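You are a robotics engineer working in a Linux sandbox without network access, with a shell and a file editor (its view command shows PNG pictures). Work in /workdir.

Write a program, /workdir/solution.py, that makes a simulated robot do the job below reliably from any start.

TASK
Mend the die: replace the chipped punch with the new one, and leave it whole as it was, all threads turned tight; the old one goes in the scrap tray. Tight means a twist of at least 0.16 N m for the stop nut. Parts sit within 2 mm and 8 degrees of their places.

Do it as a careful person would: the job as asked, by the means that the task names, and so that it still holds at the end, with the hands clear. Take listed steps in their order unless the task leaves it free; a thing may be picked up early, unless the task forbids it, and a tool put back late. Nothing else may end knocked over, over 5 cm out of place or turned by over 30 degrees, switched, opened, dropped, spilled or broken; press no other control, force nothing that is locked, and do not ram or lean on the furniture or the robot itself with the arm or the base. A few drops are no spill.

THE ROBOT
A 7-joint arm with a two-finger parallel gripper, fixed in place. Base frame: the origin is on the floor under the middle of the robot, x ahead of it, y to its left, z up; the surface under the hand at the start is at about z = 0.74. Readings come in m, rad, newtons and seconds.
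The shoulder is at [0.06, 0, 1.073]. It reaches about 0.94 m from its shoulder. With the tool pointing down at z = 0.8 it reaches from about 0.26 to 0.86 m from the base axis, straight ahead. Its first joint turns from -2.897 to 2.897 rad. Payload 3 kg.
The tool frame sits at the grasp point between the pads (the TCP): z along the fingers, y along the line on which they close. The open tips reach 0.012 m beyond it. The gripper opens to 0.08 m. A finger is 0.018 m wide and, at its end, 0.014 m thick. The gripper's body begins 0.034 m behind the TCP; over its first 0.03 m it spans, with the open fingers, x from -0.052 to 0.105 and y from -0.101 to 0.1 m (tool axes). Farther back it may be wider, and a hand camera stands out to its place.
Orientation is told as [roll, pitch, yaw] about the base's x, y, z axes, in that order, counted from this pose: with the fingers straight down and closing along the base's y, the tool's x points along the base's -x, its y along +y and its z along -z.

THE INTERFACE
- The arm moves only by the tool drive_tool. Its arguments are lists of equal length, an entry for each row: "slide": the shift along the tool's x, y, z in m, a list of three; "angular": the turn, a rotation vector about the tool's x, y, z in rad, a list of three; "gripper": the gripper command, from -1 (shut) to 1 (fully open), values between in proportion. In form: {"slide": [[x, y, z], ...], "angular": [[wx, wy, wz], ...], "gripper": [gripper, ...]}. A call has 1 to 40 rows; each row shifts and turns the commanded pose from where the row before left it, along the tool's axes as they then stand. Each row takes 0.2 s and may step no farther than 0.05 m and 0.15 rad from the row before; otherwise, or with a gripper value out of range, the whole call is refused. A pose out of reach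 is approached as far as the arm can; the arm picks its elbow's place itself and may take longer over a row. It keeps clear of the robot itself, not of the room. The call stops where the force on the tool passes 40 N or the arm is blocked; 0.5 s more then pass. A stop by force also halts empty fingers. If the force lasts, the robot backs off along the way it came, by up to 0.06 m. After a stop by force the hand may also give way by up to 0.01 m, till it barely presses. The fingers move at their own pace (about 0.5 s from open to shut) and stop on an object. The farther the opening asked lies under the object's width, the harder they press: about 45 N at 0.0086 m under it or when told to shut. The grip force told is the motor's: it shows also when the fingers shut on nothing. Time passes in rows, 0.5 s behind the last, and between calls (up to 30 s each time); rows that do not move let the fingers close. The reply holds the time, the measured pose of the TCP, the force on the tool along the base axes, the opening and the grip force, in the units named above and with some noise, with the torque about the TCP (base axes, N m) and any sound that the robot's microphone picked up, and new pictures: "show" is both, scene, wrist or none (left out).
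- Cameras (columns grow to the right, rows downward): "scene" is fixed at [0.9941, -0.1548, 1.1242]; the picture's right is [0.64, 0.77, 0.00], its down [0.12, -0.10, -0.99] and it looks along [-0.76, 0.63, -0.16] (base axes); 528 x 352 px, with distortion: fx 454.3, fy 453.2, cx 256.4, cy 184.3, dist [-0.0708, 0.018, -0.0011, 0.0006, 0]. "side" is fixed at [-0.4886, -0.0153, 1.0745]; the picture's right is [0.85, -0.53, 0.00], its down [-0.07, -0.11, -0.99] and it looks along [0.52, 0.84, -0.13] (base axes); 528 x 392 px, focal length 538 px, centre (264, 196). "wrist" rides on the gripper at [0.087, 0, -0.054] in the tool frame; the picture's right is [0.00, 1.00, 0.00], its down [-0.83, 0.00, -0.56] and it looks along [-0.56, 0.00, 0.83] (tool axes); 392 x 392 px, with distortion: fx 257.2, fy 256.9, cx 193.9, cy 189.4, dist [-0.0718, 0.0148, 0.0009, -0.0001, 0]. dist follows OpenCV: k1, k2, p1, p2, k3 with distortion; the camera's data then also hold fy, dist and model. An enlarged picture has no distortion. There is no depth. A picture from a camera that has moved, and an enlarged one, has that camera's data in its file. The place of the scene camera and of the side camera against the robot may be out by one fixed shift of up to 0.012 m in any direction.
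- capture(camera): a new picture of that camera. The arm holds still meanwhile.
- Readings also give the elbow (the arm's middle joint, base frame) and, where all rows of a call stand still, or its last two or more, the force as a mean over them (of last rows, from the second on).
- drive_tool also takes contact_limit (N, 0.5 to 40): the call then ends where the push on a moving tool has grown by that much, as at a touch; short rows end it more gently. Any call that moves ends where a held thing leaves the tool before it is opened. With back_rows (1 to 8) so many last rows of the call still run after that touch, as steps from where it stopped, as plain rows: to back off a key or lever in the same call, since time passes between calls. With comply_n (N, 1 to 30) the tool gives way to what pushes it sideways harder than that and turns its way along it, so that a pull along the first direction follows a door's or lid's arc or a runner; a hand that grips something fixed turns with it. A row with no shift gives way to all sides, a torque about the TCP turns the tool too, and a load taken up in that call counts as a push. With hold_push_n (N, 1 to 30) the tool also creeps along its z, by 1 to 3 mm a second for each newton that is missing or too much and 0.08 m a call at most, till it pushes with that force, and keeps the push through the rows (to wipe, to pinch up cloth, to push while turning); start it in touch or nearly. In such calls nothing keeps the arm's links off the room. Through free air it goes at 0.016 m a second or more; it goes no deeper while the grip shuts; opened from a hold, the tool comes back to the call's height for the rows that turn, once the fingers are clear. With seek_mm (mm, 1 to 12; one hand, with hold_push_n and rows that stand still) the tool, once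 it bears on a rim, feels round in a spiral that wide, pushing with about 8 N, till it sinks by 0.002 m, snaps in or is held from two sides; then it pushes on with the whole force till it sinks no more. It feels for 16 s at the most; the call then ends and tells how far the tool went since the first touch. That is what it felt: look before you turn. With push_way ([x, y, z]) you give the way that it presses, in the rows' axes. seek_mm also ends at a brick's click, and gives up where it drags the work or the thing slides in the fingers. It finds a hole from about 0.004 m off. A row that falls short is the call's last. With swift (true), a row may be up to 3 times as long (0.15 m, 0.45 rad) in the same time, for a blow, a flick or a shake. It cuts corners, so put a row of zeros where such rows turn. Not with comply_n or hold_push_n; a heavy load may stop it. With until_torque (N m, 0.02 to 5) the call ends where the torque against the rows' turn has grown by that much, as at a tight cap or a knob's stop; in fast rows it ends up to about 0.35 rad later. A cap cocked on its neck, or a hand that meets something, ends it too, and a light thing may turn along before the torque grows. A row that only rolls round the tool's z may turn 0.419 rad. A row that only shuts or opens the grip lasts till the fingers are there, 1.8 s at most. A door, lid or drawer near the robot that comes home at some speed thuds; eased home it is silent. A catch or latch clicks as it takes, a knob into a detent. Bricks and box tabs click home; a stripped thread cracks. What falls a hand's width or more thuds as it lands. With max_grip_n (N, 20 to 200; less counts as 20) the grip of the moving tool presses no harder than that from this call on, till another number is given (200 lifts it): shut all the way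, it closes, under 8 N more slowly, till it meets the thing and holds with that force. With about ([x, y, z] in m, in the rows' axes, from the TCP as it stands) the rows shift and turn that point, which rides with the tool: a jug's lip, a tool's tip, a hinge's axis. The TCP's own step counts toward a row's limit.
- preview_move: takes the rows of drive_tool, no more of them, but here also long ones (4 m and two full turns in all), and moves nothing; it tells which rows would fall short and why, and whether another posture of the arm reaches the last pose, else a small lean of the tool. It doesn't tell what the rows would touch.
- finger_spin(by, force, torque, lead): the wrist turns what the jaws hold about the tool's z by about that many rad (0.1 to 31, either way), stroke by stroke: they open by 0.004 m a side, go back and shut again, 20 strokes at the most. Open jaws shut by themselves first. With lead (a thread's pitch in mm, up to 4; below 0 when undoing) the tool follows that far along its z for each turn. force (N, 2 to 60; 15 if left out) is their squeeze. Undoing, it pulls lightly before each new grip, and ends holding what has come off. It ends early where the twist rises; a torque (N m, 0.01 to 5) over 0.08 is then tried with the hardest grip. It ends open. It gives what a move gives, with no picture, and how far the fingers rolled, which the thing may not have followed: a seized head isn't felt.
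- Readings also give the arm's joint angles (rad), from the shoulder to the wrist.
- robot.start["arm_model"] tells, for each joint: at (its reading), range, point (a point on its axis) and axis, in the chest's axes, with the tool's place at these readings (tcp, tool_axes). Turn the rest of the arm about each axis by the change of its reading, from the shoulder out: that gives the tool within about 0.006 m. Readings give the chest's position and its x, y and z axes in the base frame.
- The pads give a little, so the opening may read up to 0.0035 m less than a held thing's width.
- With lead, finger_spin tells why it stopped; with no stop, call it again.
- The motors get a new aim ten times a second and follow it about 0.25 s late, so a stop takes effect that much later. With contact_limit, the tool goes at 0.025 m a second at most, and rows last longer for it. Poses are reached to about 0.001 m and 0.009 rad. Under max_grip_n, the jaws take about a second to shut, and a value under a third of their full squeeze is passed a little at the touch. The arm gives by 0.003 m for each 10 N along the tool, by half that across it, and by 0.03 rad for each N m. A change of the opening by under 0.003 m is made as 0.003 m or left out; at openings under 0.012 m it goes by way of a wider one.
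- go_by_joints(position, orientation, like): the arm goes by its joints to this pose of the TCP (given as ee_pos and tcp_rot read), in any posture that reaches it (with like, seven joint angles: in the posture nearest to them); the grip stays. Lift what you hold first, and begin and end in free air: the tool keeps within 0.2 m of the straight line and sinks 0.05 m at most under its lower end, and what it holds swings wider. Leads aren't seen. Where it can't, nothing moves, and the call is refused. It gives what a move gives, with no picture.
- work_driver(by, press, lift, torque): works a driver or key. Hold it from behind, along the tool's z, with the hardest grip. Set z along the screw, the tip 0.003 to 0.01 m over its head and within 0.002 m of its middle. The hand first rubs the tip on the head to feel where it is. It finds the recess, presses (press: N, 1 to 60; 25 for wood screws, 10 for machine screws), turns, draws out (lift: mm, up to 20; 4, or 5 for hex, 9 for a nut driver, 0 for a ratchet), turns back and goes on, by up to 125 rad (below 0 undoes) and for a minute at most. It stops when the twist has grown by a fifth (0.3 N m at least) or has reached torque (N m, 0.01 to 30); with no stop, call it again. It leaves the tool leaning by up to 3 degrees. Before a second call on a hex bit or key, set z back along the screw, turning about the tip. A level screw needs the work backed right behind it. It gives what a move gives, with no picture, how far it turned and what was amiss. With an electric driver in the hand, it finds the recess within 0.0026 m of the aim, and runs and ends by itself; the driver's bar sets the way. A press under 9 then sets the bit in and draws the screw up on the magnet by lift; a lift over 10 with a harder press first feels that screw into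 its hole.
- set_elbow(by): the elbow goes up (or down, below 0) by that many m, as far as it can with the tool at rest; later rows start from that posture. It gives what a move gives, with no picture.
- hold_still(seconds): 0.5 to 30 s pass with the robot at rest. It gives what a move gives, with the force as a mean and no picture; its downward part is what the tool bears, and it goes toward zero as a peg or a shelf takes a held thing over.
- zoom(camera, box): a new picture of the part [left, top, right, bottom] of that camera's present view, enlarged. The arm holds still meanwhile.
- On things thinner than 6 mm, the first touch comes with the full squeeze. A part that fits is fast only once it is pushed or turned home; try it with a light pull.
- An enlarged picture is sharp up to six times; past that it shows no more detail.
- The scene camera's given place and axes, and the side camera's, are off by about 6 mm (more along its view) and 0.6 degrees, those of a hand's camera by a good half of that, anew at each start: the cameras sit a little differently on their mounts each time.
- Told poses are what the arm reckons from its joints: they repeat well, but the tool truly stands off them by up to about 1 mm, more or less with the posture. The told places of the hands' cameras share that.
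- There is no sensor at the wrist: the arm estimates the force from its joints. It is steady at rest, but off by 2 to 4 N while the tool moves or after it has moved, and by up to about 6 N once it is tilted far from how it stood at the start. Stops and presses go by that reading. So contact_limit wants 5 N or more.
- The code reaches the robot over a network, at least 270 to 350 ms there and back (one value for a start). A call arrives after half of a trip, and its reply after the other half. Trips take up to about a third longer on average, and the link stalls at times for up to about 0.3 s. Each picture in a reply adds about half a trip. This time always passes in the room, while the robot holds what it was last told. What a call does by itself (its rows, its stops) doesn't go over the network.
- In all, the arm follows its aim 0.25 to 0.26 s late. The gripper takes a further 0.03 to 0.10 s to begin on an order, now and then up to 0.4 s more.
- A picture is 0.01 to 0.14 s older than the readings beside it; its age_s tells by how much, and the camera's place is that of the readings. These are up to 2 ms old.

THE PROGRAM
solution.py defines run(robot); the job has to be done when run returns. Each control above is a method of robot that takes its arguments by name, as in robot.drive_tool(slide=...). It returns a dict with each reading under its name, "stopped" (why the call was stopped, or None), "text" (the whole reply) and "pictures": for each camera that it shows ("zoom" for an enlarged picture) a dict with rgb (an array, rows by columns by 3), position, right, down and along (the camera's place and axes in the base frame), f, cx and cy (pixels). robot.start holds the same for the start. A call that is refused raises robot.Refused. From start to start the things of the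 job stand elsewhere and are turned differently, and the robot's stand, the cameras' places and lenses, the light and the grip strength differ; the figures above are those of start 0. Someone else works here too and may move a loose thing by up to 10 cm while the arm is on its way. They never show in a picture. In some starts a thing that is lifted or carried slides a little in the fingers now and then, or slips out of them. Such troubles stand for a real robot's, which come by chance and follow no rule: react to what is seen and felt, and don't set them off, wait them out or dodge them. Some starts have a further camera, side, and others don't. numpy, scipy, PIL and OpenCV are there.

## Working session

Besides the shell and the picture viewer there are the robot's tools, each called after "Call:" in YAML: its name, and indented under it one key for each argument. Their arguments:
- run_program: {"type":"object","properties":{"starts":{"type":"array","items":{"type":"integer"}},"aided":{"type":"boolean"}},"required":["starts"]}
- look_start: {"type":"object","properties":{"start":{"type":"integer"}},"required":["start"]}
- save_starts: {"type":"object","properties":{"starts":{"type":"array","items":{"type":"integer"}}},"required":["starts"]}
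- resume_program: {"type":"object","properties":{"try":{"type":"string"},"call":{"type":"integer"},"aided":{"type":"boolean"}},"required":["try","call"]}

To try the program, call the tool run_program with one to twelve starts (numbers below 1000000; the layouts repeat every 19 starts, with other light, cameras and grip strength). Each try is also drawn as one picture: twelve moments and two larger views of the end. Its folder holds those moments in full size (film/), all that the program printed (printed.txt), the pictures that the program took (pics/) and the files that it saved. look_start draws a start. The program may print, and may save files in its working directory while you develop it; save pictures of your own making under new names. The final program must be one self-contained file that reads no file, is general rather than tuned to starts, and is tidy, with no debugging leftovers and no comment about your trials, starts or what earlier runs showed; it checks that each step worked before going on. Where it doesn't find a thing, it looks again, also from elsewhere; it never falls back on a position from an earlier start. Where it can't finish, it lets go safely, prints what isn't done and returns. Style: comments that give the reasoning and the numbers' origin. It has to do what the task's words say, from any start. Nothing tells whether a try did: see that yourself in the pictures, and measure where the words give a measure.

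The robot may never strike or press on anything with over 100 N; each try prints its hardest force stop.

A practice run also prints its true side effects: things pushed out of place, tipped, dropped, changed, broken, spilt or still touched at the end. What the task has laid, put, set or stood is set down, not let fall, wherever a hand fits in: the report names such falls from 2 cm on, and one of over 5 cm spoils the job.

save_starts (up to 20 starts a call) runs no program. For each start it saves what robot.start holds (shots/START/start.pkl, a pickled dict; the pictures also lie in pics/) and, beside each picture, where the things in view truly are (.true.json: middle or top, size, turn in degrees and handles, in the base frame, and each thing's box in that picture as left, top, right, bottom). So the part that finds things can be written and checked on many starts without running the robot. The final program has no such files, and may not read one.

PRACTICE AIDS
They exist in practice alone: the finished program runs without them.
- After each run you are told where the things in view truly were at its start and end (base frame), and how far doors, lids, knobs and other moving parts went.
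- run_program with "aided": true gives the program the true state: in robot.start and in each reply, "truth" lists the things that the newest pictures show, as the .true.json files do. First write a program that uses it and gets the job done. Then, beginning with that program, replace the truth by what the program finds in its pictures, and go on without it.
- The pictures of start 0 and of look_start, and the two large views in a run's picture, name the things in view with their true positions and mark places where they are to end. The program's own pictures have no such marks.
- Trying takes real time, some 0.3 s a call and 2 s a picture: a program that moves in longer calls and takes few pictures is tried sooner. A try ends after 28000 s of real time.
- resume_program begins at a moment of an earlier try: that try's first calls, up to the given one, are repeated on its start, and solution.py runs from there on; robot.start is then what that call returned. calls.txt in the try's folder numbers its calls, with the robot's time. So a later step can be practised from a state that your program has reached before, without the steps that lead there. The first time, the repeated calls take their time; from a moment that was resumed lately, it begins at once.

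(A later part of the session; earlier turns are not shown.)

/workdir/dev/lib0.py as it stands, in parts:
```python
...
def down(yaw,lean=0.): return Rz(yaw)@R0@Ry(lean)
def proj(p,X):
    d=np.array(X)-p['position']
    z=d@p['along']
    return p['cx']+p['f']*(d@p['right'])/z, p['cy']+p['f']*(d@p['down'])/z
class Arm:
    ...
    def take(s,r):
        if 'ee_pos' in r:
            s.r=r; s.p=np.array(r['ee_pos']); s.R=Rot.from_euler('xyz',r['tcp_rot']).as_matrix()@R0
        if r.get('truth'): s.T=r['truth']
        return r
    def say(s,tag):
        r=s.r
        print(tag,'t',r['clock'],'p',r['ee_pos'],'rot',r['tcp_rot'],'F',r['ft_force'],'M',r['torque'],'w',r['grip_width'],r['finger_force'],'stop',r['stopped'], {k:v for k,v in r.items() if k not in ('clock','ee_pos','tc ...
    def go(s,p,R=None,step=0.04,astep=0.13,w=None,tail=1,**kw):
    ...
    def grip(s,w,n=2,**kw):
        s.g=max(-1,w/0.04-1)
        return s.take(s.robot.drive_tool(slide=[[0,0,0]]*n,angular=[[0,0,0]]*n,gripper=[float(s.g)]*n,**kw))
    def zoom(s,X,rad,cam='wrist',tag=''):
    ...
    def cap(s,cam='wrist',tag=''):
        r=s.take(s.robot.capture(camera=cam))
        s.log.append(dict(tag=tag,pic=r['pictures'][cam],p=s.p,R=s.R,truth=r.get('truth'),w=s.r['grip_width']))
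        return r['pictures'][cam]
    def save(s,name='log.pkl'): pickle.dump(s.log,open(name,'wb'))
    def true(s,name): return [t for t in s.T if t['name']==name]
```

```bash
cd /workdir; python3 - <<'E'
import pickle,cv2,numpy as np
L=pickle.load(open('runs/008_start1/log.pkl','rb'))
print([(i,e['tag']) for i,e in enumerate(L)])
sel=[1,3,4,5,9,11,12,13,14,16,18,19,21,23,24,26,28,29,31,32,37,42,43,47]
out=[]
for i in sel:
    im=cv2.resize(L[i]['pic']['rgb'][:,:,::-1],(300,300),interpolation=cv2.INTER_AREA); cv2.putText(im,f"{i} {L[i]['tag']}",(3,14),0,0.5,(0,255,255),1); out.append(im)
cv2.imwrite('pics/a.png',np.vstack([np.hstack(out[i:i+6]) for i in range(0,24,6)]))
E
tail -22 runs/008_start1/calls.txt | tr '\n' ';'
```

```text
[(0, 'calib'), (1, 'calib'), (2, 'calib'), (3, 'held nut'), (4, 'above nut'), (5, 'left nut'), (6, 'held nut'), (7, 'above nut'), (8, 'left nut'), (9, 'pre plate'), (10, 'grip plate'), (11, 'held plate'), (12, 'above plate'), (13, 'left plate'), (14, 'pre pad'), (15, 'grip pad'), (16, 'held pad'), (17, 'above pad'), (18, 'left pad'), (19, 'pre chipped'), (20, 'grip chipped'), (21, 'held chipped'), (22, 'above chipped'), (23, 'left chipped'), (24, 'bare'), (25, 'hole'), (26, ''), (27, 'pre punch'), (28, 'grip punch'), (29, 'held punch'), (30, 'above punch'), (31, 'left punch'), (32, 'pre pad'), (33, 'grip pad'), (34, 'held pad'), (35, 'above pad'), (36, 'left pad'), (37, 'pre plate'), (38, 'grip plate'), (39, 'held plate'), (40, 'above plate'), (41, 'left plate'), (42, 'pre nut'), (43, 'grip nut'), (44, 'held nut'), (45, 'above nut'), (46, 'spun'), (47, 'spun'), (48, 'spun'), (49, 'pre nut'), (50, 'grip nut'), (51, 'held nut'), (52, 'above nut'), (53, 'spun'), (54, 'spun'), (55, 'spun')]
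230 909.3 s drive_tool;231 909.7 s zoom;232 911.5 s drive_tool;233 912.8 s drive_tool;234 914.8 s drive_tool;235 915.2 s zoom;236 919.6 s drive_tool;237 920.0 s zoom;238 922.2 s drive_tool;239 923.4 s drive_tool;240 924.9 s drive_tool;241 926.1 s drive_tool;242 926.4 s zoom;243 928.5 s drive_tool;244 991.6 s finger_spin;245 991.9 s zoom;246 1054.2 s finger_spin;247 1054.5 s zoom;248 1104.4 s finger_spin;249 1104.7 s zoom;250 1106.3 s drive_tool;251 1108.6 s drive_tool;
```

View /workdir/pics/a.png

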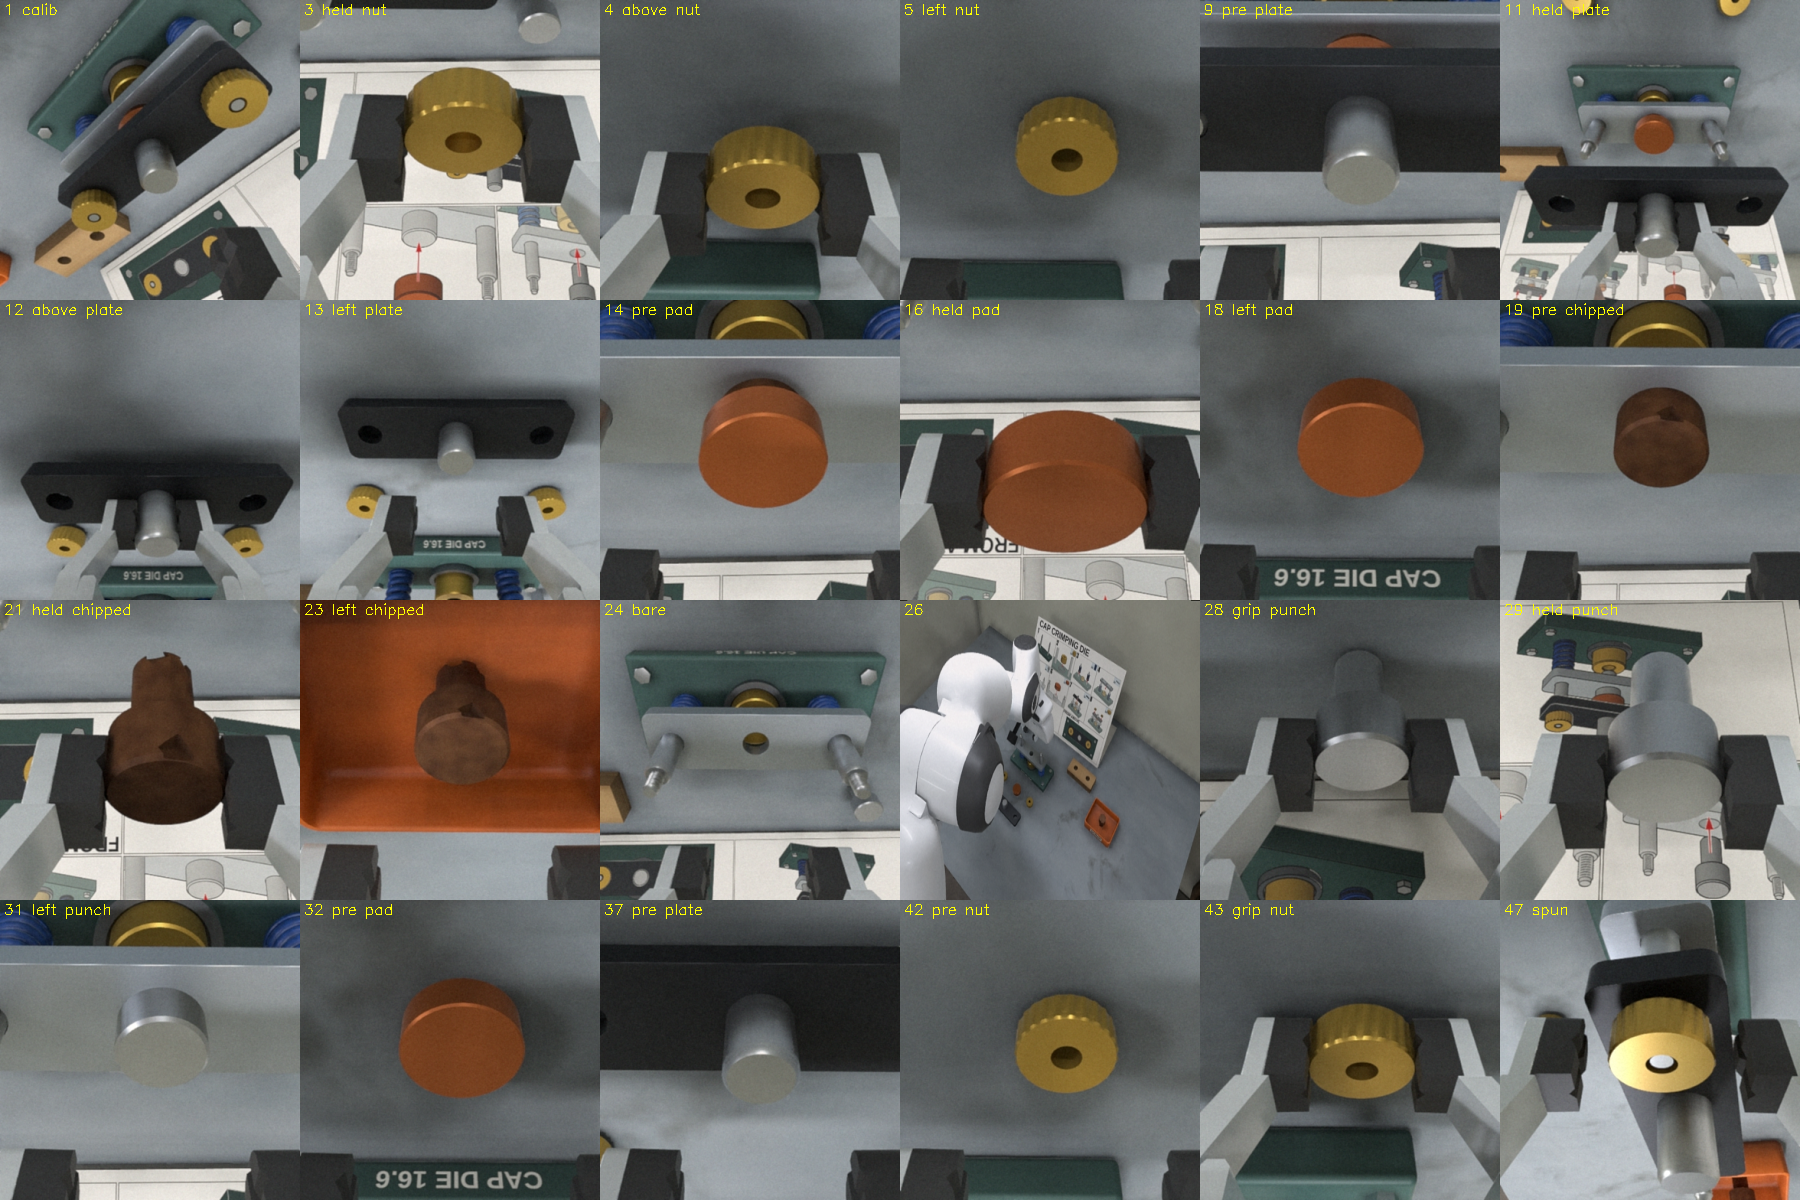

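```bash
cd /workdir; cat > dev/e5.py <<'E'
def run(robot):
    a=Arm(robot)
    def nut():
        a.zoom(a.p,0.04); t=a.true('stop nut'); t=min(t,key=lambda t:np.linalg.norm(np.array(t['centre'])-a.p)); return t['yaw'],t['foot_top_z']
    def undo_test():
        a.grip(0,n=4,max_grip_n=200); print('grip',a.r['finger_force'],a.r['torque'],nut())
        for i in range(9):
            a.take(robot.drive_tool(slide=[[0,0,0]]*3,angular=[[0,0,-0.02 if i<7 else -0.1],[0,0,0],[0,0,0]],gripper=[-1]*3)); print('  ',a.r['tcp_rot'][2],a.r['torque'][2],nut())
    print(nut())
    undo_test()
    for tq in (0.35,0.5,0.7,1.0,1.5):
        a.take(robot.finger_spin(by=6,force=15,torque=tq,lead=1.25)); print('TQ',tq,a.r['stopped'],a.r['text'].split('chest axes')[1][50:].replace('\n','; '),nut())
        if tq==0.35: undo_test()
E
cat dev/lib0.py dev/e5.py > solution.py
```

```text
(no output)
```

Call:
resume_program:
  try: "008_start1"
  call: 248
  aided: true

```text
start 1: the program ran to its end; ended at 1311 s after 51 calls; force stops 1, the hardest at 40 N; side effects: none; picture: runs/009_start1/film.png
truly, at the start (base frame, m): die ring middle [0.659, 0.21, 0.769], turned -90.0 degrees; die spring middle [0.659, 0.262, 0.778], turned -90.0 degrees; die spring middle [0.659, 0.158, 0.778], turned -90.0 degrees; punch plate middle [0.66, 0.21, 0.803], turned -90.0 degrees; punch middle [0.752, 0.316, 0.758], turned 132.0 degrees; backing pad middle [0.66, 0.21, 0.824], turned -90.0 degrees; shank plate middle [0.66, 0.21, 0.847], turned -90.0 degrees; stop nut middle [0.659, 0.262, 0.847], turned -90.0 degrees; stop nut middle [0.66, 0.158, 0.847], turned -90.0 degrees; chipped punch middle [0.66, 0.21, 0.804], turned -90.0 degrees; die scrap top [0.679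, -0.125, 0.744], turned -90.0 degrees
truly, at the end (base frame, m): die ring middle [0.659, 0.21, 0.769], turned -90.0 degrees; die spring middle [0.66, 0.262, 0.778], turned -90.0 degrees; die spring middle [0.66, 0.158, 0.778], turned -90.0 degrees; punch plate middle [0.66, 0.21, 0.803], turned -90.0 degrees; punch middle [0.66, 0.21, 0.804], turned 131.0 degrees; shank plate middle [0.659, 0.21, 0.847], turned -90.0 degrees; stop nut middle [0.66, 0.262, 0.847], turned 38.0 degrees; stop nut middle [0.66, 0.158, 0.847], turned -170.0 degrees; chipped punch middle [0.678, -0.125, 0.762], turned -90.0 degrees; die scrap top [0.68, -0.125, 0.744], turned -90.0 degrees; punch stand middle [0.76, 0.02, 0.751], turned -90.0 degrees; die leaflet middle [0.915, 0.192, 0.873], turned -88.0 degrees; scrap tray middle [0.68, -0.125, 0.755], turned -90.0 degrees
(-163.0, [0.841, 0.854])
grip 46.1 [-0.21, 0.22, -0.21] (-163.0, [0.841, 0.854])
   -0.696 -0.4 (-162.0, [0.841, 0.854])
   -0.675 -0.34 (-161.0, [0.841, 0.854])
   -0.656 -0.4 (-160.0, [0.841, 0.854])
   -0.63 -0.43 (-159.0, [0.841, 0.854])
   -0.611 -0.46 (-158.0, [0.841, 0.854])
   -0.59 -0.37 (-157.0, [0.841, 0.854])
   -0.569 -0.29 (-156.0, [0.841, 0.854])
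   -0.471 -0.13 (-151.0, [0.841, 0.854])
   -0.366 -0.23 (-145.0, [0.841, 0.854])
TQ 0.35 None 0]]; stops so far: 1, the hardest at 40 N; fingers rolled: 6.004; strokes: 4 (-164.0, [0.841, 0.854])
grip 46.2 [0.03, 0.37, -0.08] (-164.0, [0.841, 0.854])
   -0.068 -0.31 (-164.0, [0.841, 0.854])
   -0.043 -0.36 (-164.0, [0.841, 0.854])
   -0.023 -0.31 (-164.0, [0.841, 0.854])
   -0.007 -0.32 (-164.0, [0.841, 0.854])
   0.018 -0.28 (-164.0, [0.841, 0.854])
   0.035 -0.32 (-164.0, [0.841, 0.854])
   0.056 -0.25 (-163.0, [0.841, 0.854])
   0.155 -0.29 (-158.0, [0.841, 0.854])
   0.255 -0.4 (-152.0, [0.841, 0.854])
TQ 0.5 None 0]]; stops so far: 1, the hardest at 40 N; fingers rolled: 6.004; strokes: 6 (-170.0, [0.841, 0.854])
TQ 0.7 None 0]]; stops so far: 1, the hardest at 40 N; fingers rolled: 6.004; strokes: 4 (-170.0, [0.841, 0.854])
TQ 1.0 None 0]]; stops so far: 1, the hardest at 40 N; fingers rolled: 6.004; strokes: 6 (-170.0, [0.841, 0.854])
TQ 1.5 None 0]]; stops so far: 1, the hardest at 40 N; fingers rolled: 6.004; strokes: 3 (-170.0, [0.841, 0.854])
```

```bash
cd /workdir; cat > dev/e5.py <<'E'
def run(robot):
    a=Arm(robot)
    def nut():
        a.zoom(a.p,0.04); t=a.true('stop nut'); t=min(t,key=lambda t:np.linalg.norm(np.array(t['centre'])-a.p)); return t['yaw']
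    def roll(d,n,g,**k):
        r=a.take(robot.drive_tool(slide=[[0,0,0]]*(n+2),angular=[[0,0,d/n]]*n+[[0,0,0]]*2,gripper=[g]*(n+2),**k))
        return (r['tcp_rot'][2],r['torque'][2],r['stopped'] or '',[l for l in r['text'].split('\n') if 'sound' in l or 'crack' in l or 'hear' in l])
    o=0.042/0.04-1
    print('free',[roll(0.15,2,o)[1] for i in range(4)],[roll(-0.15,2,o)[1] for i in range(4)])
    a.grip(0,n=4,max_grip_n=200); print('loosen',roll(-0.45,4,-1),nut())
    for f in (20,30,200):
        a.grip(0.042); a.grip(0,n=4,max_grip_n=f); print('grip',a.r['finger_force'],a.r['torque'],nut())
        for i in range(9 if f==20 else 6): print('   ',roll(0.1,2,-1),nut())
        a.grip(0.042); print(' back',roll(-0.6,4,o),nut())
    a.grip(0,n=4,max_grip_n=200)
    for i in range(8): print('   undo',roll(-0.05,2,-1),nut())
E
cat dev/lib0.py dev/e5.py > solution.py
```

```text
(no output)
```

Call:
resume_program:
  try: "008_start1"
  call: 248
  aided: true

```text
start 1: the program ran to its end; ended at 1211 s after 88 calls; force stops 0; side effects: die nut1 is still touched; picture: runs/010_start1/film.png
truly, at the start (base frame, m): die ring middle [0.659, 0.21, 0.769], turned -90.0 degrees; die spring middle [0.659, 0.262, 0.778], turned -90.0 degrees; die spring middle [0.659, 0.158, 0.778], turned -90.0 degrees; punch plate middle [0.66, 0.21, 0.803], turned -90.0 degrees; punch middle [0.752, 0.316, 0.758], turned 132.0 degrees; backing pad middle [0.66, 0.21, 0.824], turned -90.0 degrees; shank plate middle [0.66, 0.21, 0.847], turned -90.0 degrees; stop nut middle [0.659, 0.262, 0.847], turned -90.0 degrees; stop nut middle [0.66, 0.158, 0.847], turned -90.0 degrees; chipped punch middle [0.66, 0.21, 0.804], turned -90.0 degrees; die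 scrap top [0.679, -0.125, 0.744], turned -90.0 degrees
truly, at the end (base frame, m): die ring middle [0.659, 0.21, 0.769], turned -90.0 degrees; die spring middle [0.66, 0.262, 0.778], turned -90.0 degrees; die spring middle [0.66, 0.158, 0.778], turned -90.0 degrees; punch plate middle [0.66, 0.21, 0.803], turned -90.0 degrees; punch middle [0.66, 0.21, 0.804], turned 131.0 degrees; backing pad middle [0.66, 0.21, 0.824], turned -90.0 degrees; shank plate middle [0.659, 0.21, 0.847], turned -90.0 degrees; stop nut middle [0.659, 0.158, 0.847], turned -158.0 degrees; chipped punch middle [0.678, -0.125, 0.762], turned -90.0 degrees; die scrap top [0.68, -0.125, 0.744], turned -90.0 degrees; punch stand middle [0.76, 0.02, 0.751], turned -90.0 degrees; die leaflet middle [0.915, 0.192, 0.873], turned -88.0 degrees; scrap tray middle [0.68, -0.125, 0.755], turned -90.0 degrees
free [-0.17, -0.16, -0.15, -0.12] [-0.12, -0.26, -0.03, -0.05]
loosen (-0.26, -0.19, '', []) -138.0
grip 17.8 [0.19, 0.39, -0.31] -138.0
    (-0.358, -0.22, '', []) -144.0
    (-0.452, 0.0, '', []) -149.0
    (-0.55, -0.02, '', []) -153.0
    (-0.647, -0.05, '', []) -157.0
    (-0.751, 0.07, '', []) -160.0
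    (-0.852, -0.14, '', []) -160.0
    (-0.951, -0.11, '', []) -160.0
    (-1.047, 0.02, '', []) -160.0
    (-1.154, -0.07, '', []) -160.0
 back (-0.551, 0.0, '', []) -160.0
grip 26.5 [0.11, 0.24, -0.02] -160.0
    (-0.646, 0.06, '', []) -160.0
    (-0.743, -0.1, '', []) -162.0
    (-0.85, 0.16, '', []) -166.0
    (-0.951, 0.1, '', []) -166.0
    (-1.056, -0.11, '', []) -166.0
    (-1.147, -0.03, '', []) -166.0
 back (-0.551, -0.08, '', []) -166.0
grip 46.0 [0.08, 0.17, -0.06] -166.0
    (-0.648, 0.07, '', []) -168.0
    (-0.749, 0.09, '', []) -168.0
    (-0.843, 0.15, '', []) -170.0
    (-0.939, 0.2, '', []) -170.0
    (-1.047, 0.01, '', []) -170.0
    (-1.147, 0.01, '', []) -170.0
 back (-0.55, -0.01, '', []) -170.0
   undo (-0.508, -0.21, '', []) -170.0
   undo (-0.459, -0.26, '', []) -170.0
   undo (-0.41, -0.31, '', []) -170.0
   undo (-0.361, -0.38, '', []) -169.0
   undo (-0.316, -0.41, '', []) -166.0
   undo (-0.26, -0.3, '', []) -163.0
   undo (-0.208, -0.34, '', []) -160.0
   undo (-0.161, -0.33, '', []) -158.0
```

```bash
cd /workdir; mkdir -p src; cat > src/a_geom.py <<'E'
import numpy as np
import cv2
from scipy.optimize import least_squares
from scipy.spatial.transform import Rotation

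MM = 0.001
UP = np.array([0.0, 0.0, 1.0])
TABLE = 0.74


# ---------------------------------------------------------------- geometry

def turn(vector):
    return cv2.Rodrigues(np.asarray(vector, float))[0]


def turn_z(angle):
    return turn([0.0, 0.0, angle])


def turn_vector(R):
    return Rotation.from_matrix(R).as_rotvec()


def wrap(angle, period=2 * np.pi):
    return (angle + period / 2) % period - period / 2


def norm(v):
    return float(np.linalg.norm(v))


def at_height(p, z):
    return np.array([p[0], p[1], z])


class Pose:
    """A rigid placement: local points x lie at R x + t."""

    def __init__(self, t=(0, 0, 0), R=None):
        self.t = np.array(t, float)
        self.R = np.eye(3) if R is None else np.array(R, float)

    def __call__(self, x):
        return np.asarray(x, float) @ self.R.T + self.t

    def __mul__(self, other):
        return Pose(self(other.t), self.R @ other.R)

    def inverse(self):
        return Pose(-self.R.T @ self.t, self.R.T)

    def shifted(self, by):
        return Pose(self.t + by, self.R)

    def nudged(self, x):
        """Shifted by x[:3] and turned by x[3:] about its own origin, in outer axes."""
        return Pose(self.t + x[:3], turn(x[3:]) @ self.R)

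    @property
    def heading(self):
        """Direction of the local y axis, as a turn about the vertical."""
        return float(np.arctan2(-self.R[0, 1], self.R[1, 1]))

    @property
    def tilt(self):
        return float(np.arccos(np.clip(self.R[2, 2], -1, 1)))


class Shape:
    """Cylinders and slabs, given in mm: the edges they show and the space they fill."""

    def __init__(self):
        self.points, self.tangents = np.zeros((0, 3)), np.zeros((0, 3))
        self.walls, self.cylinders, self.boxes = [], [], []

    def _add(self, points, tangents):
        self.points = np.vstack([self.points, points * MM])
        self.tangents = np.vstack([self.tangents, tangents])
        return self

    def ring(self, r, z, x=0, y=0, start=0, span=2 * np.pi):
        n = max(3, int(r * span / 1.2))
        a = start + (np.arange(n) + 0.5) * span / n
        return self._add(np.c_[x + r * np.cos(a), y + r * np.sin(a), np.full(n, z)],
                         np.c_[-np.sin(a), np.cos(a), np.zeros(n)])

    def line(self, a, b):
        a, b = np.array(a, float), np.array(b, float)
        n = max(2, int(norm(b - a) / 2.5))
        return self._add(a + np.outer((np.arange(n) + 0.5) / n, b - a),
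                         np.tile((b - a) / norm(b - a), (n, 1)))

    def outline(self, hx, hy, z, corner):
        for s in (-1, 1):
            self.line((corner - hx, s * hy, z), (hx - corner, s * hy, z))
            self.line((s * hx, corner - hy, z), (s * hx, hy - corner, z))
        for i, (sx, sy) in enumerate(((1, 1), (-1, 1), (-1, -1), (1, -1))):
            self.ring(corner, z, sx * (hx - corner), sy * (hy - corner), i * np.pi / 2, np.pi / 2)
        return self

    def block(self, low, high):
        self.boxes.append((np.array(low) * MM, np.array(high) * MM))
        return self

    def slab(self, hx, hy, z0, z1, corner):
        self.outline(hx, hy, z0, corner).outline(hx, hy, z1, corner)
        self.block((-hx, corner - hy, z0), (hx, hy - corner, z1))
        return self.block((corner - hx, -hy, z0), (hx - corner, hy, z1))

    def rod(self, r, z0, z1, x=0, y=0, bevels=(0, 0)):
        """A cylinder with its two rims; a bevelled rim shows two edges, and None none."""
        self.walls.append(np.array([x, y, z0, z1, r]) * MM)
        inset = [b or 0 for b in bevels]
        self.cylinders.append(np.array([x, y, z0 + inset[0], z1 - inset[1], r]) * MM)
        for z, inward, bevel in ((z0, 1, bevels[0]), (z1, -1, bevels[1])):
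            if bevel is not None:
                self.ring(r - bevel, z, x, y)
            if bevel:
                self.ring(r, z + inward * bevel, x, y)
        return self

    def join(self, other, x=0, y=0, z=0):
        d = np.array([x, y, z]) * MM
        self._add((other.points + d) / MM, other.tangents)
        for mine, theirs in ((self.walls, other.walls), (self.cylinders, other.cylinders)):
            mine += [c + [d[0], d[1], d[2], d[2], 0] for c in theirs]
        self.boxes += [(low + d, high + d) for low, high in other.boxes]
        return self

    def hides(self, points, eye, skin=0.3 * MM):
        """Which points are out of sight from the eye (both in this shape's frame)."""
        d = eye - points
        d[np.abs(d) < 1e-9] = 1e-9
        hidden = np.zeros(len(points), bool)
        for low, high in self.boxes:
            a, b = (low + skin - points) / d, (high - skin - points) / d
            hidden |= np.minimum(a, b).max(1).clip(0) < np.maximum(a, b).min(1).clip(None, 1)
        flat = (d[:, :2] ** 2).sum(1)
        for x, y, z0, z1, r in self.cylinders:
            o = points[:, :2] - [x, y]
            middle = -(o * d[:, :2]).sum(1) / flat
            half = np.sqrt((middle ** 2 - ((o ** 2).sum(1) - (r - skin) ** 2) / flat).clip(0))
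            a, b = (z0 + skin - points[:, 2]) / d[:, 2], (z1 - skin - points[:, 2]) / d[:, 2]
            hidden |= (np.maximum(middle - half, np.minimum(a, b)).clip(0)
                       < np.minimum(middle + half, np.maximum(a, b)).clip(None, 1))
        return hidden

    def edges(self, eye):
        """Points and tangents of the rims and outlines that are in sight from the eye."""
        points, tangents = [self.points], [self.tangents]
        for x, y, z0, z1, r in self.walls:
            d = eye[:2] - [x, y]
            if norm(d) > r:
                z = np.arange(z0 + MM, z1 - 0.7 * MM, MM)
                for side in (-1, 1):
                    a = np.arctan2(d[1], d[0]) + side * np.arccos(r / norm(d))
                    points.append(np.c_[np.tile([x + r * np.cos(a), y + r * np.sin(a)], (len(z), 1)), z])
                    tangents.append(np.tile(UP, (len(z), 1)))
        points, tangents = np.vstack(points), np.vstack(tangents)
        seen = ~self.hides(points, eye)
        return points[seen], tangents[seen]

    def distance(self, points):
        """How far each point is from the solid (0 inside)."""
        gap = np.full(len(points), np.inf)
        for low, high in self.boxes:
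            out = np.maximum(low - points, points - high).clip(0)
            gap = np.minimum(gap, np.linalg.norm(out, axis=1))
        for x, y, z0, z1, r in self.cylinders:
            radial = (np.hypot(points[:, 0] - x, points[:, 1] - y) - r).clip(0)
            axial = np.maximum(z0 - points[:, 2], points[:, 2] - z1).clip(0)
            gap = np.minimum(gap, np.hypot(radial, axial))
        return gap
E
cat > src/c_vision.py <<'E'


# ---------------------------------------------------------------- fitting shapes to pictures

class View:
    """A picture without distortion, its camera's pose, and the things known to block its sight."""

    def __init__(self, picture, mount=None, blockers=()):
        rgb = np.ascontiguousarray(picture["rgb"], np.uint8)
        self.f, self.centre = picture["f"], np.array([picture["cx"], picture["cy"]])
        if picture.get("dist") is not None:
            K = np.array([[self.f, 0, self.centre[0]], [0, self.f, self.centre[1]], [0, 0, 1]])
            lens = K.copy()
            lens[1, 1] = picture.get("fy", self.f)
            rgb = cv2.undistort(rgb, lens, np.array(picture["dist"], float), None, K)
        axes = np.column_stack([picture["right"], picture["down"], picture["along"]])
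        self.told = Pose(picture["position"], Rotation.from_matrix(axes).as_matrix())
        self.camera = self.told * mount if mount else self.told
        self.blockers = list(blockers)
        self.rgb = rgb
        self.size = np.array(rgb.shape[1::-1])
        # On a log scale an edge is as strong in shade as in light; the offset keeps grain in
        # the blacks from counting as edges.
        self.log = np.log(rgb.astype(np.float32) + 25)
        self._slopes = {}

    def project(self, points):
        q = self.camera.inverse()(points)
        return self.centre + self.f * q[..., :2] / np.maximum(q[..., 2:], 1e-3)

    def inside(self, pixels, margin=3):
        return ((pixels >= margin) & (pixels <= self.size - 1 - margin)).all(-1)

    def on_plane(self, pixels, z):
        """Where the rays through these pixels meet the level z."""
        pixels = np.atleast_2d(pixels)
        rays = np.c_[(pixels - self.centre) / self.f, np.ones(len(pixels))] @ self.camera.R.T
        return self.camera.t + rays * ((z - self.camera.t[2]) / np.minimum(rays[:, 2], -1e-3))[:, None]

    def scale(self, point):
        """Pixels per metre at that point."""
        return self.f / max(self.camera.inverse()(point)[2], 0.02)

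    def blocked(self, points):
        hidden = np.zeros(len(points), bool)
        for shape, pose in self.blockers:
            back = pose.inverse()
            hidden |= shape.hides(back(points), back(self.camera.t), skin=-0.7 * MM)
        return hidden

    def slopes(self, blur):
        """The x and y gradients of the three colours, scaled so that a step reads as its height."""
        if blur not in self._slopes:
            soft = cv2.GaussianBlur(self.log, (0, 0), blur)
            gain = np.sqrt(2 * np.pi * (blur ** 2 + 1)) / 8
            self._slopes[blur] = [cv2.Sobel(soft, -1, *d, scale=gain) for d in ((1, 0), (0, 1))]
        return self._slopes[blur]

    def contrast(self, pixels, normals, blur):
        """Edge strength across and along the given normals, at rows of pixels."""
        where = pixels.astype(np.float32)
        gx, gy = (np.concatenate([cv2.remap(g, where[i:i + 30000], None, cv2.INTER_LINEAR)
                                  for i in range(0, len(where), 30000)]) for g in self.slopes(blur))
        nx, ny = normals[..., :1].astype(np.float32), normals[..., 1:].astype(np.float32)
        return (np.sqrt(((gx * nx + gy * ny) ** 2).mean(-1)),
                np.sqrt(((gy * nx - gx * ny) ** 2).mean(-1)))

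    def outline(self, shape, pose, clip=True):
        """The shape's edge points in sight: local points, pixels and normals in the picture."""
        points, tangents = shape.edges(pose.inverse()(self.camera.t))
        pixels = self.project(pose(points))
        along = self.project(pose(points + 1e-4 * tangents)) - pixels
        normals = along[:, ::-1] * [1, -1] / (np.linalg.norm(along, axis=1, keepdims=True) + 1e-12)
        keep = self.inside(pixels) & ~self.blocked(pose(points)) if clip else slice(None)
        return points[keep], pixels[keep], normals[keep]


FAINT = 0.035  # an edge of this log contrast stands clear of the grain and the table's smudges


def edge_worth(across, along):
    """0 to 1: is there an edge that runs the expected way? Strong clutter gains nothing."""
    return across ** 2 / (across ** 2 + 6 * along ** 2 + FAINT ** 2)


def agreement(views, shape, pose):
    """Mean worth of the picture's edges where the shape should show some, to within a pixel."""
    worth = []
    for view in views:
        _, pixels, normals = view.outline(shape, pose)
        if len(pixels):
            spots = pixels[:, None] + np.array([-1, 0, 1])[None, :, None] * normals[:, None]
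            worth.append(edge_worth(*view.contrast(spots, normals[:, None], 1.0)).max(1))
    worth = np.concatenate(worth) if worth else np.zeros(0)
    return float(worth.sum() / max(len(worth), 40))


def sweep(views, shape, pose, shifts, blur=1.5, most=80):
    """Edge agreement of the shape at each of many small shifts."""
    total, count = np.zeros(len(shifts)), np.zeros(len(shifts))
    for view in views:
        points, _, normals = view.outline(shape, pose, clip=False)
        pick = np.linspace(0, len(points) - 1, min(most, len(points))).astype(int)
        world = pose(points[pick])[None] + shifts[:, None]
        pixels = view.project(world)
        seen = view.inside(pixels)
        if view.blockers:
            seen &= ~view.blocked(world.reshape(-1, 3)).reshape(seen.shape)
        total += (edge_worth(*view.contrast(pixels, normals[pick][None], blur)) * seen).sum(1)
        count += seen.sum(1)
    return total / np.maximum(count, most / 2)


def grid(*reaches, step):
    """Shifts on a lattice out to the given reach along x, y and z."""
    axes = [np.arange(-round(r / step), round(r / step) + 1) * step for r in reaches]
    return np.stack(np.meshgrid(*axes, indexing="ij"), -1).reshape(-1, 3)


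def refine(views, shape, pose, slack, reach=2 * MM):
    """Pull the shape's edges onto the picture's. slack: how far (m, rad) each of the six
    freedoms may be expected to be off, 0 for one that is known."""
    slack = np.array(slack, float)
    free = np.flatnonzero(slack)
    x = np.zeros(6)
    for shrink in (1, 1, 0.6, 0.6, 0.35, 0.35, 0.2, 0.2):
        now = pose.nudged(x)
        rows, wants, weights = [], [], []
        for view in views:
            points, pixels, normals = view.outline(shape, now)
            if len(points) < 8:
                continue
            span = max(2.0, reach * shrink * view.scale(now.t))
            offsets = np.arange(-np.ceil(span) - 1, np.ceil(span) + 1.1, 0.5)
            across, along = view.contrast(pixels[:, None] + offsets[None, :, None] * normals[:, None],
                                          normals[:, None], 1.0)
            a, b, c = across[:, :-2], across[:, 1:-1], across[:, 2:]
            worth = edge_worth(across, along)[:, 1:-1] * ((b >= a) & (b > c))
            best = (worth * b ** 0.3 * np.exp(-(offsets[1:-1] / span) ** 2)).argmax(1)
            i = np.arange(len(points))
            a, b, c = a[i, best], b[i, best], c[i, best]
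            want = offsets[1:-1][best] + (0.25 * (a - c) / np.minimum(a - 2 * b + c, -1e-9)).clip(-0.5, 0.5)
            rows.append(np.column_stack([
                ((view.project(pose.nudged(x + 1e-5 * np.eye(6)[k])(points)) - pixels) * normals).sum(1) / 1e-5
                for k in free]))
            wants.append(want)
            weights.append(worth[i, best] ** 2 / (1 + (want / (0.4 * span)) ** 2) ** 2)
        if not rows:
            break
        J, want, w = np.vstack(rows), np.concatenate(wants), np.concatenate(weights)
        # Neighbouring points err alike, so each counts as if it were 2 px uncertain.
        prior = (2 / slack[free]) ** 2
        x[free] += np.linalg.solve(J.T @ (w[:, None] * J) + np.diag(prior), J.T @ (w * want) - prior * x[free])
    return pose.nudged(x)
E
cat > src/b_parts.py <<'E'


# ---------------------------------------------------------------- the parts

POST = 52
NUT = Shape().rod(13.8, 3, 13, bevels=(0.8, 0.8)).rod(8, 0, 3, bevels=(0, None)).ring(4.3, 13).ring(4.3, 0)
PAD = Shape().rod(17, 0, 12, bevels=(0.8, 0.8)).ring(13.5, 0)
PUNCH = Shape().rod(12.5, 22, 36, bevels=(0, 0.8)).rod(7.5, 0, 22, bevels=(0.8, None))
PLATE = Shape().slab(68, 20, 0, 10, 5).rod(10, 10, 34, bevels=(0, 1.5)).ring(7.5, 10, POST).ring(7.5, 10, -POST)
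FRAME = Shape().slab(90, 40, 0, 18, 5).slab(68, 20, 58, 68, 5).ring(8, 68)
for s in (-POST, POST):
    FRAME.rod(7, 68, 101, s, bevels=(None, 1)).rod(4, 101, 114, s, bevels=(None, 0.8))
WHOLE = Shape().join(FRAME).join(PAD, z=78).join(PLATE, z=90).join(NUT, POST, z=101).join(NUT, -POST, z=101)
E
cat > dev/ov.py <<'E'
import pickle,glob,sys,os,time
for f in sorted(glob.glob('src/[a-d]_*.py')): exec(open(f).read())
np.set_printoptions(precision=4,suppress=True,linewidth=160)
def draw(view,items,k=2,crop=None,label=None):
    im=cv2.resize(view.rgb[:,:,::-1],None,fx=k,fy=k,interpolation=cv2.INTER_CUBIC)
    for shape,pose in items:
        _,px,_=view.outline(shape,pose)
        for u,v in px: cv2.circle(im,(int(((u+.5)*k-.5)*16),int(((v+.5)*k-.5)*16)),12,(0,0,255),-1,cv2.LINE_AA,4)
    if label: cv2.putText(im,label,(3,14),0,0.45,(0,255,255),1)
    return im
def sheet(ims,cols,out='pics/a.png'):
    h=max(i.shape[0] for i in ims); w=max(i.shape[1] for i in ims)
    M=np.zeros((h*((len(ims)+cols-1)//cols),w*cols,3),np.uint8)
    for i,im in enumerate(ims): M[(i//cols)*h:(i//cols)*h+im.shape[0],(i%cols)*w:(i%cols)*w+im.shape[1]]=im
    cv2.imwrite(out,M)
def load(run): return pickle.load(open(sorted(glob.glob(f'runs/{run}*'))[-1]+'/log.pkl','rb'))
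E
cat > dev/t1.py <<'E'
exec(open('dev/ov.py').read())
L=load('008'); L4=load('004')
die=Pose([0.6595,0.21,0.74],turn_z(-np.pi/2))
ims=[]
for e,sh in [(L[0],WHOLE),(L[1],WHOLE),(L4[9],WHOLE),(L[24],FRAME)]:
    v=View(e['pic']); t=time.time()
    g=grid(0.008,0.008,0.006,step=0.001); s=sweep([v],sh,die,g,most=200); p=die.shifted(g[s.argmax()])
    p=refine([v],sh,p,[0.01]*3+[0.03]*3); print(p.t,turn_vector(p.R),s.max(),agreement([v],sh,p),time.time()-t)
    ims.append(draw(v,[(sh,p)]))
sheet(ims,2)
E
python3 dev/t1.py
```

```text
[0.6591 0.211  0.7422] [-0.0145  0.0084 -1.5816] 0.7414690399169922 0.8277794122695923 0.3219432830810547
[0.6619 0.2102 0.7425] [ 0.0033  0.0029 -1.575 ] 0.7380155864514802 0.834067702293396 0.22442054748535156
[0.6556 0.2113 0.7421] [-0.0035  0.0102 -1.5724] 0.6609432671659736 0.7382568120956421 0.2345292568206787
[0.6607 0.2121 0.7421] [ 0.0047  0.0016 -1.5761] 0.6639791107177735 0.7327617406845093 0.16324496269226074
```

View /workdir/pics/a.png

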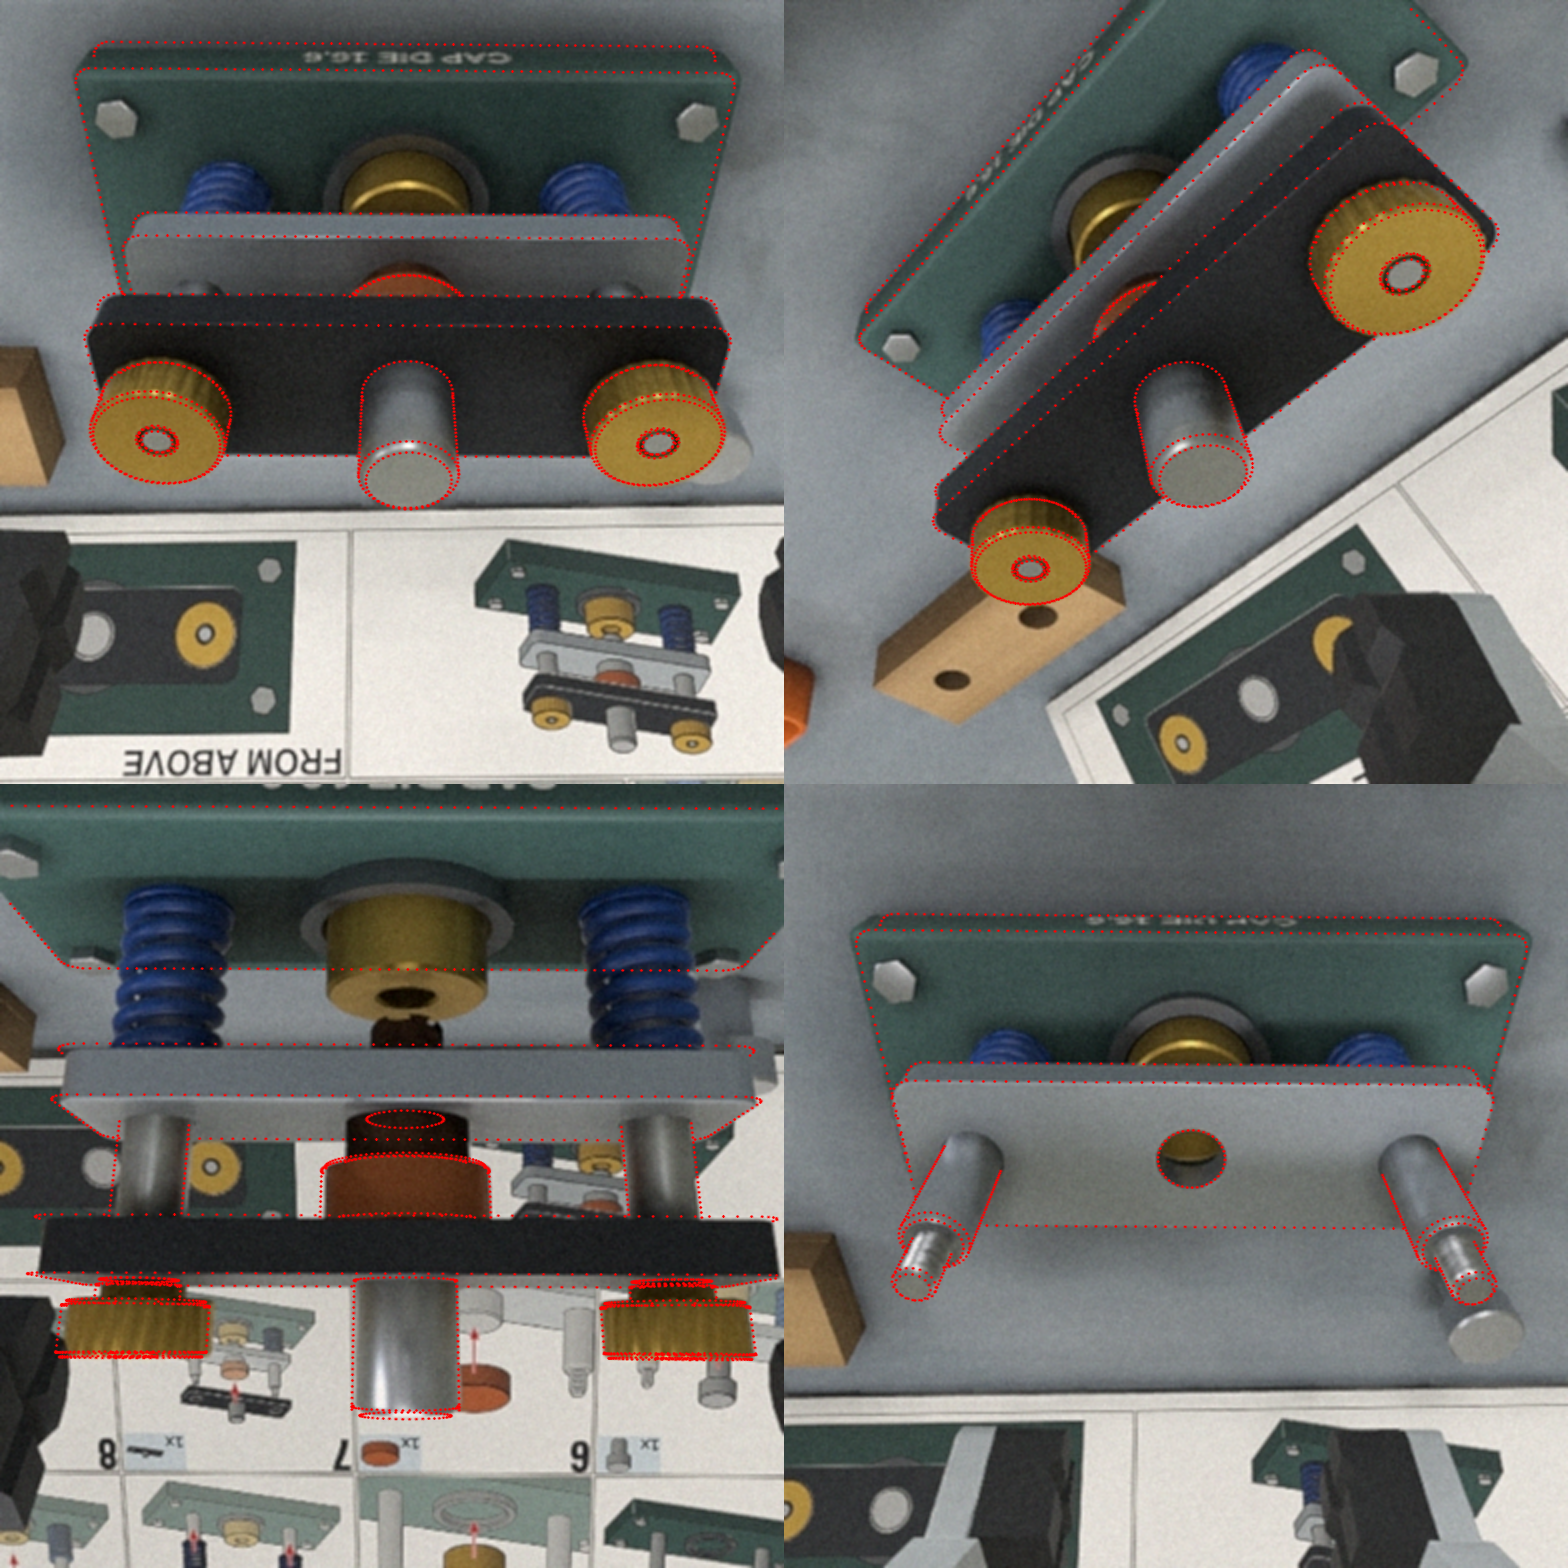

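```bash
cd /workdir; cat > dev/e6.py <<'E'
def run(robot):
    a=Arm(robot)
    if not a.true('shank plate'): a.cap('scene')
    sp=a.true('shank plate')[0]; yaw=np.radians(sp['yaw'])+np.pi/2; c=np.array(sp['centre'])
    V=np.array([np.cos(yaw),np.sin(yaw),0]); U=np.array([V[1],-V[0],0])
    def P(u,v,z): q=c+u*U+v*V; q[2]=z; return q
    def full(tag):
        r=a.take(robot.zoom(camera='wrist',box=[0,0,392,392])); a.log.append(dict(tag=tag,pic=r['pictures']['zoom'],p=a.p,R=a.R,truth=r.get('truth'),w=a.r['grip_width']))
    def chk(tag):
        if a.r['stopped'] or any('reach' in k for k in a.r): a.say(tag)
    rad=np.arctan2(c[1],c[0]-0.06)
    a.go(P(0,-0.13,1.05),down(yaw)); chk('s0'); full('survey'); a.cap(tag='raw')
    a.go(P(0.22,-0.13,1.05),down(yaw)); chk('s1'); full('survey')
    a.go(P(0,-0.25,1.05),down(yaw,0.3)); chk('s1'); full('survey')
    for dy,ln,z in [(-1.2,0,0.92),(-0.6,0,0.92),(0,0,0.92),(0,0.3,0.95),(0,-0.4,0.90),(0.8,0,0.92),(1.6,0,0.92),(2.4,0,0.92),(3.1,0,0.92),(3.1,-0.4,0.95)]:
        R=down(rad+dy,ln); q=P(0,0,z)
        if ln: q=P(0,0,0.84)-R@[-0.56,0,0.83]*0.17-R@[0.087,0,-0.054]
        a.go(q,R); chk('c'); a.zoom(P(0,0,0.82),0.1,tag='calib')
        if dy in (0,1.6): a.zoom(P(0.052,0,0.85),0.025,tag='nut')
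    for u in (-0.08,0.14):
        a.go(P(u,0.0,1.03),down(rad+3.1,-0.45)); chk('s2'); full('survey')
    for t in a.true('punch'): a.zoom(t['centre'],0.04,tag='punch')
    a.save()
E
cat dev/lib0.py dev/e6.py > solution.py
```

```text
(no output)
```

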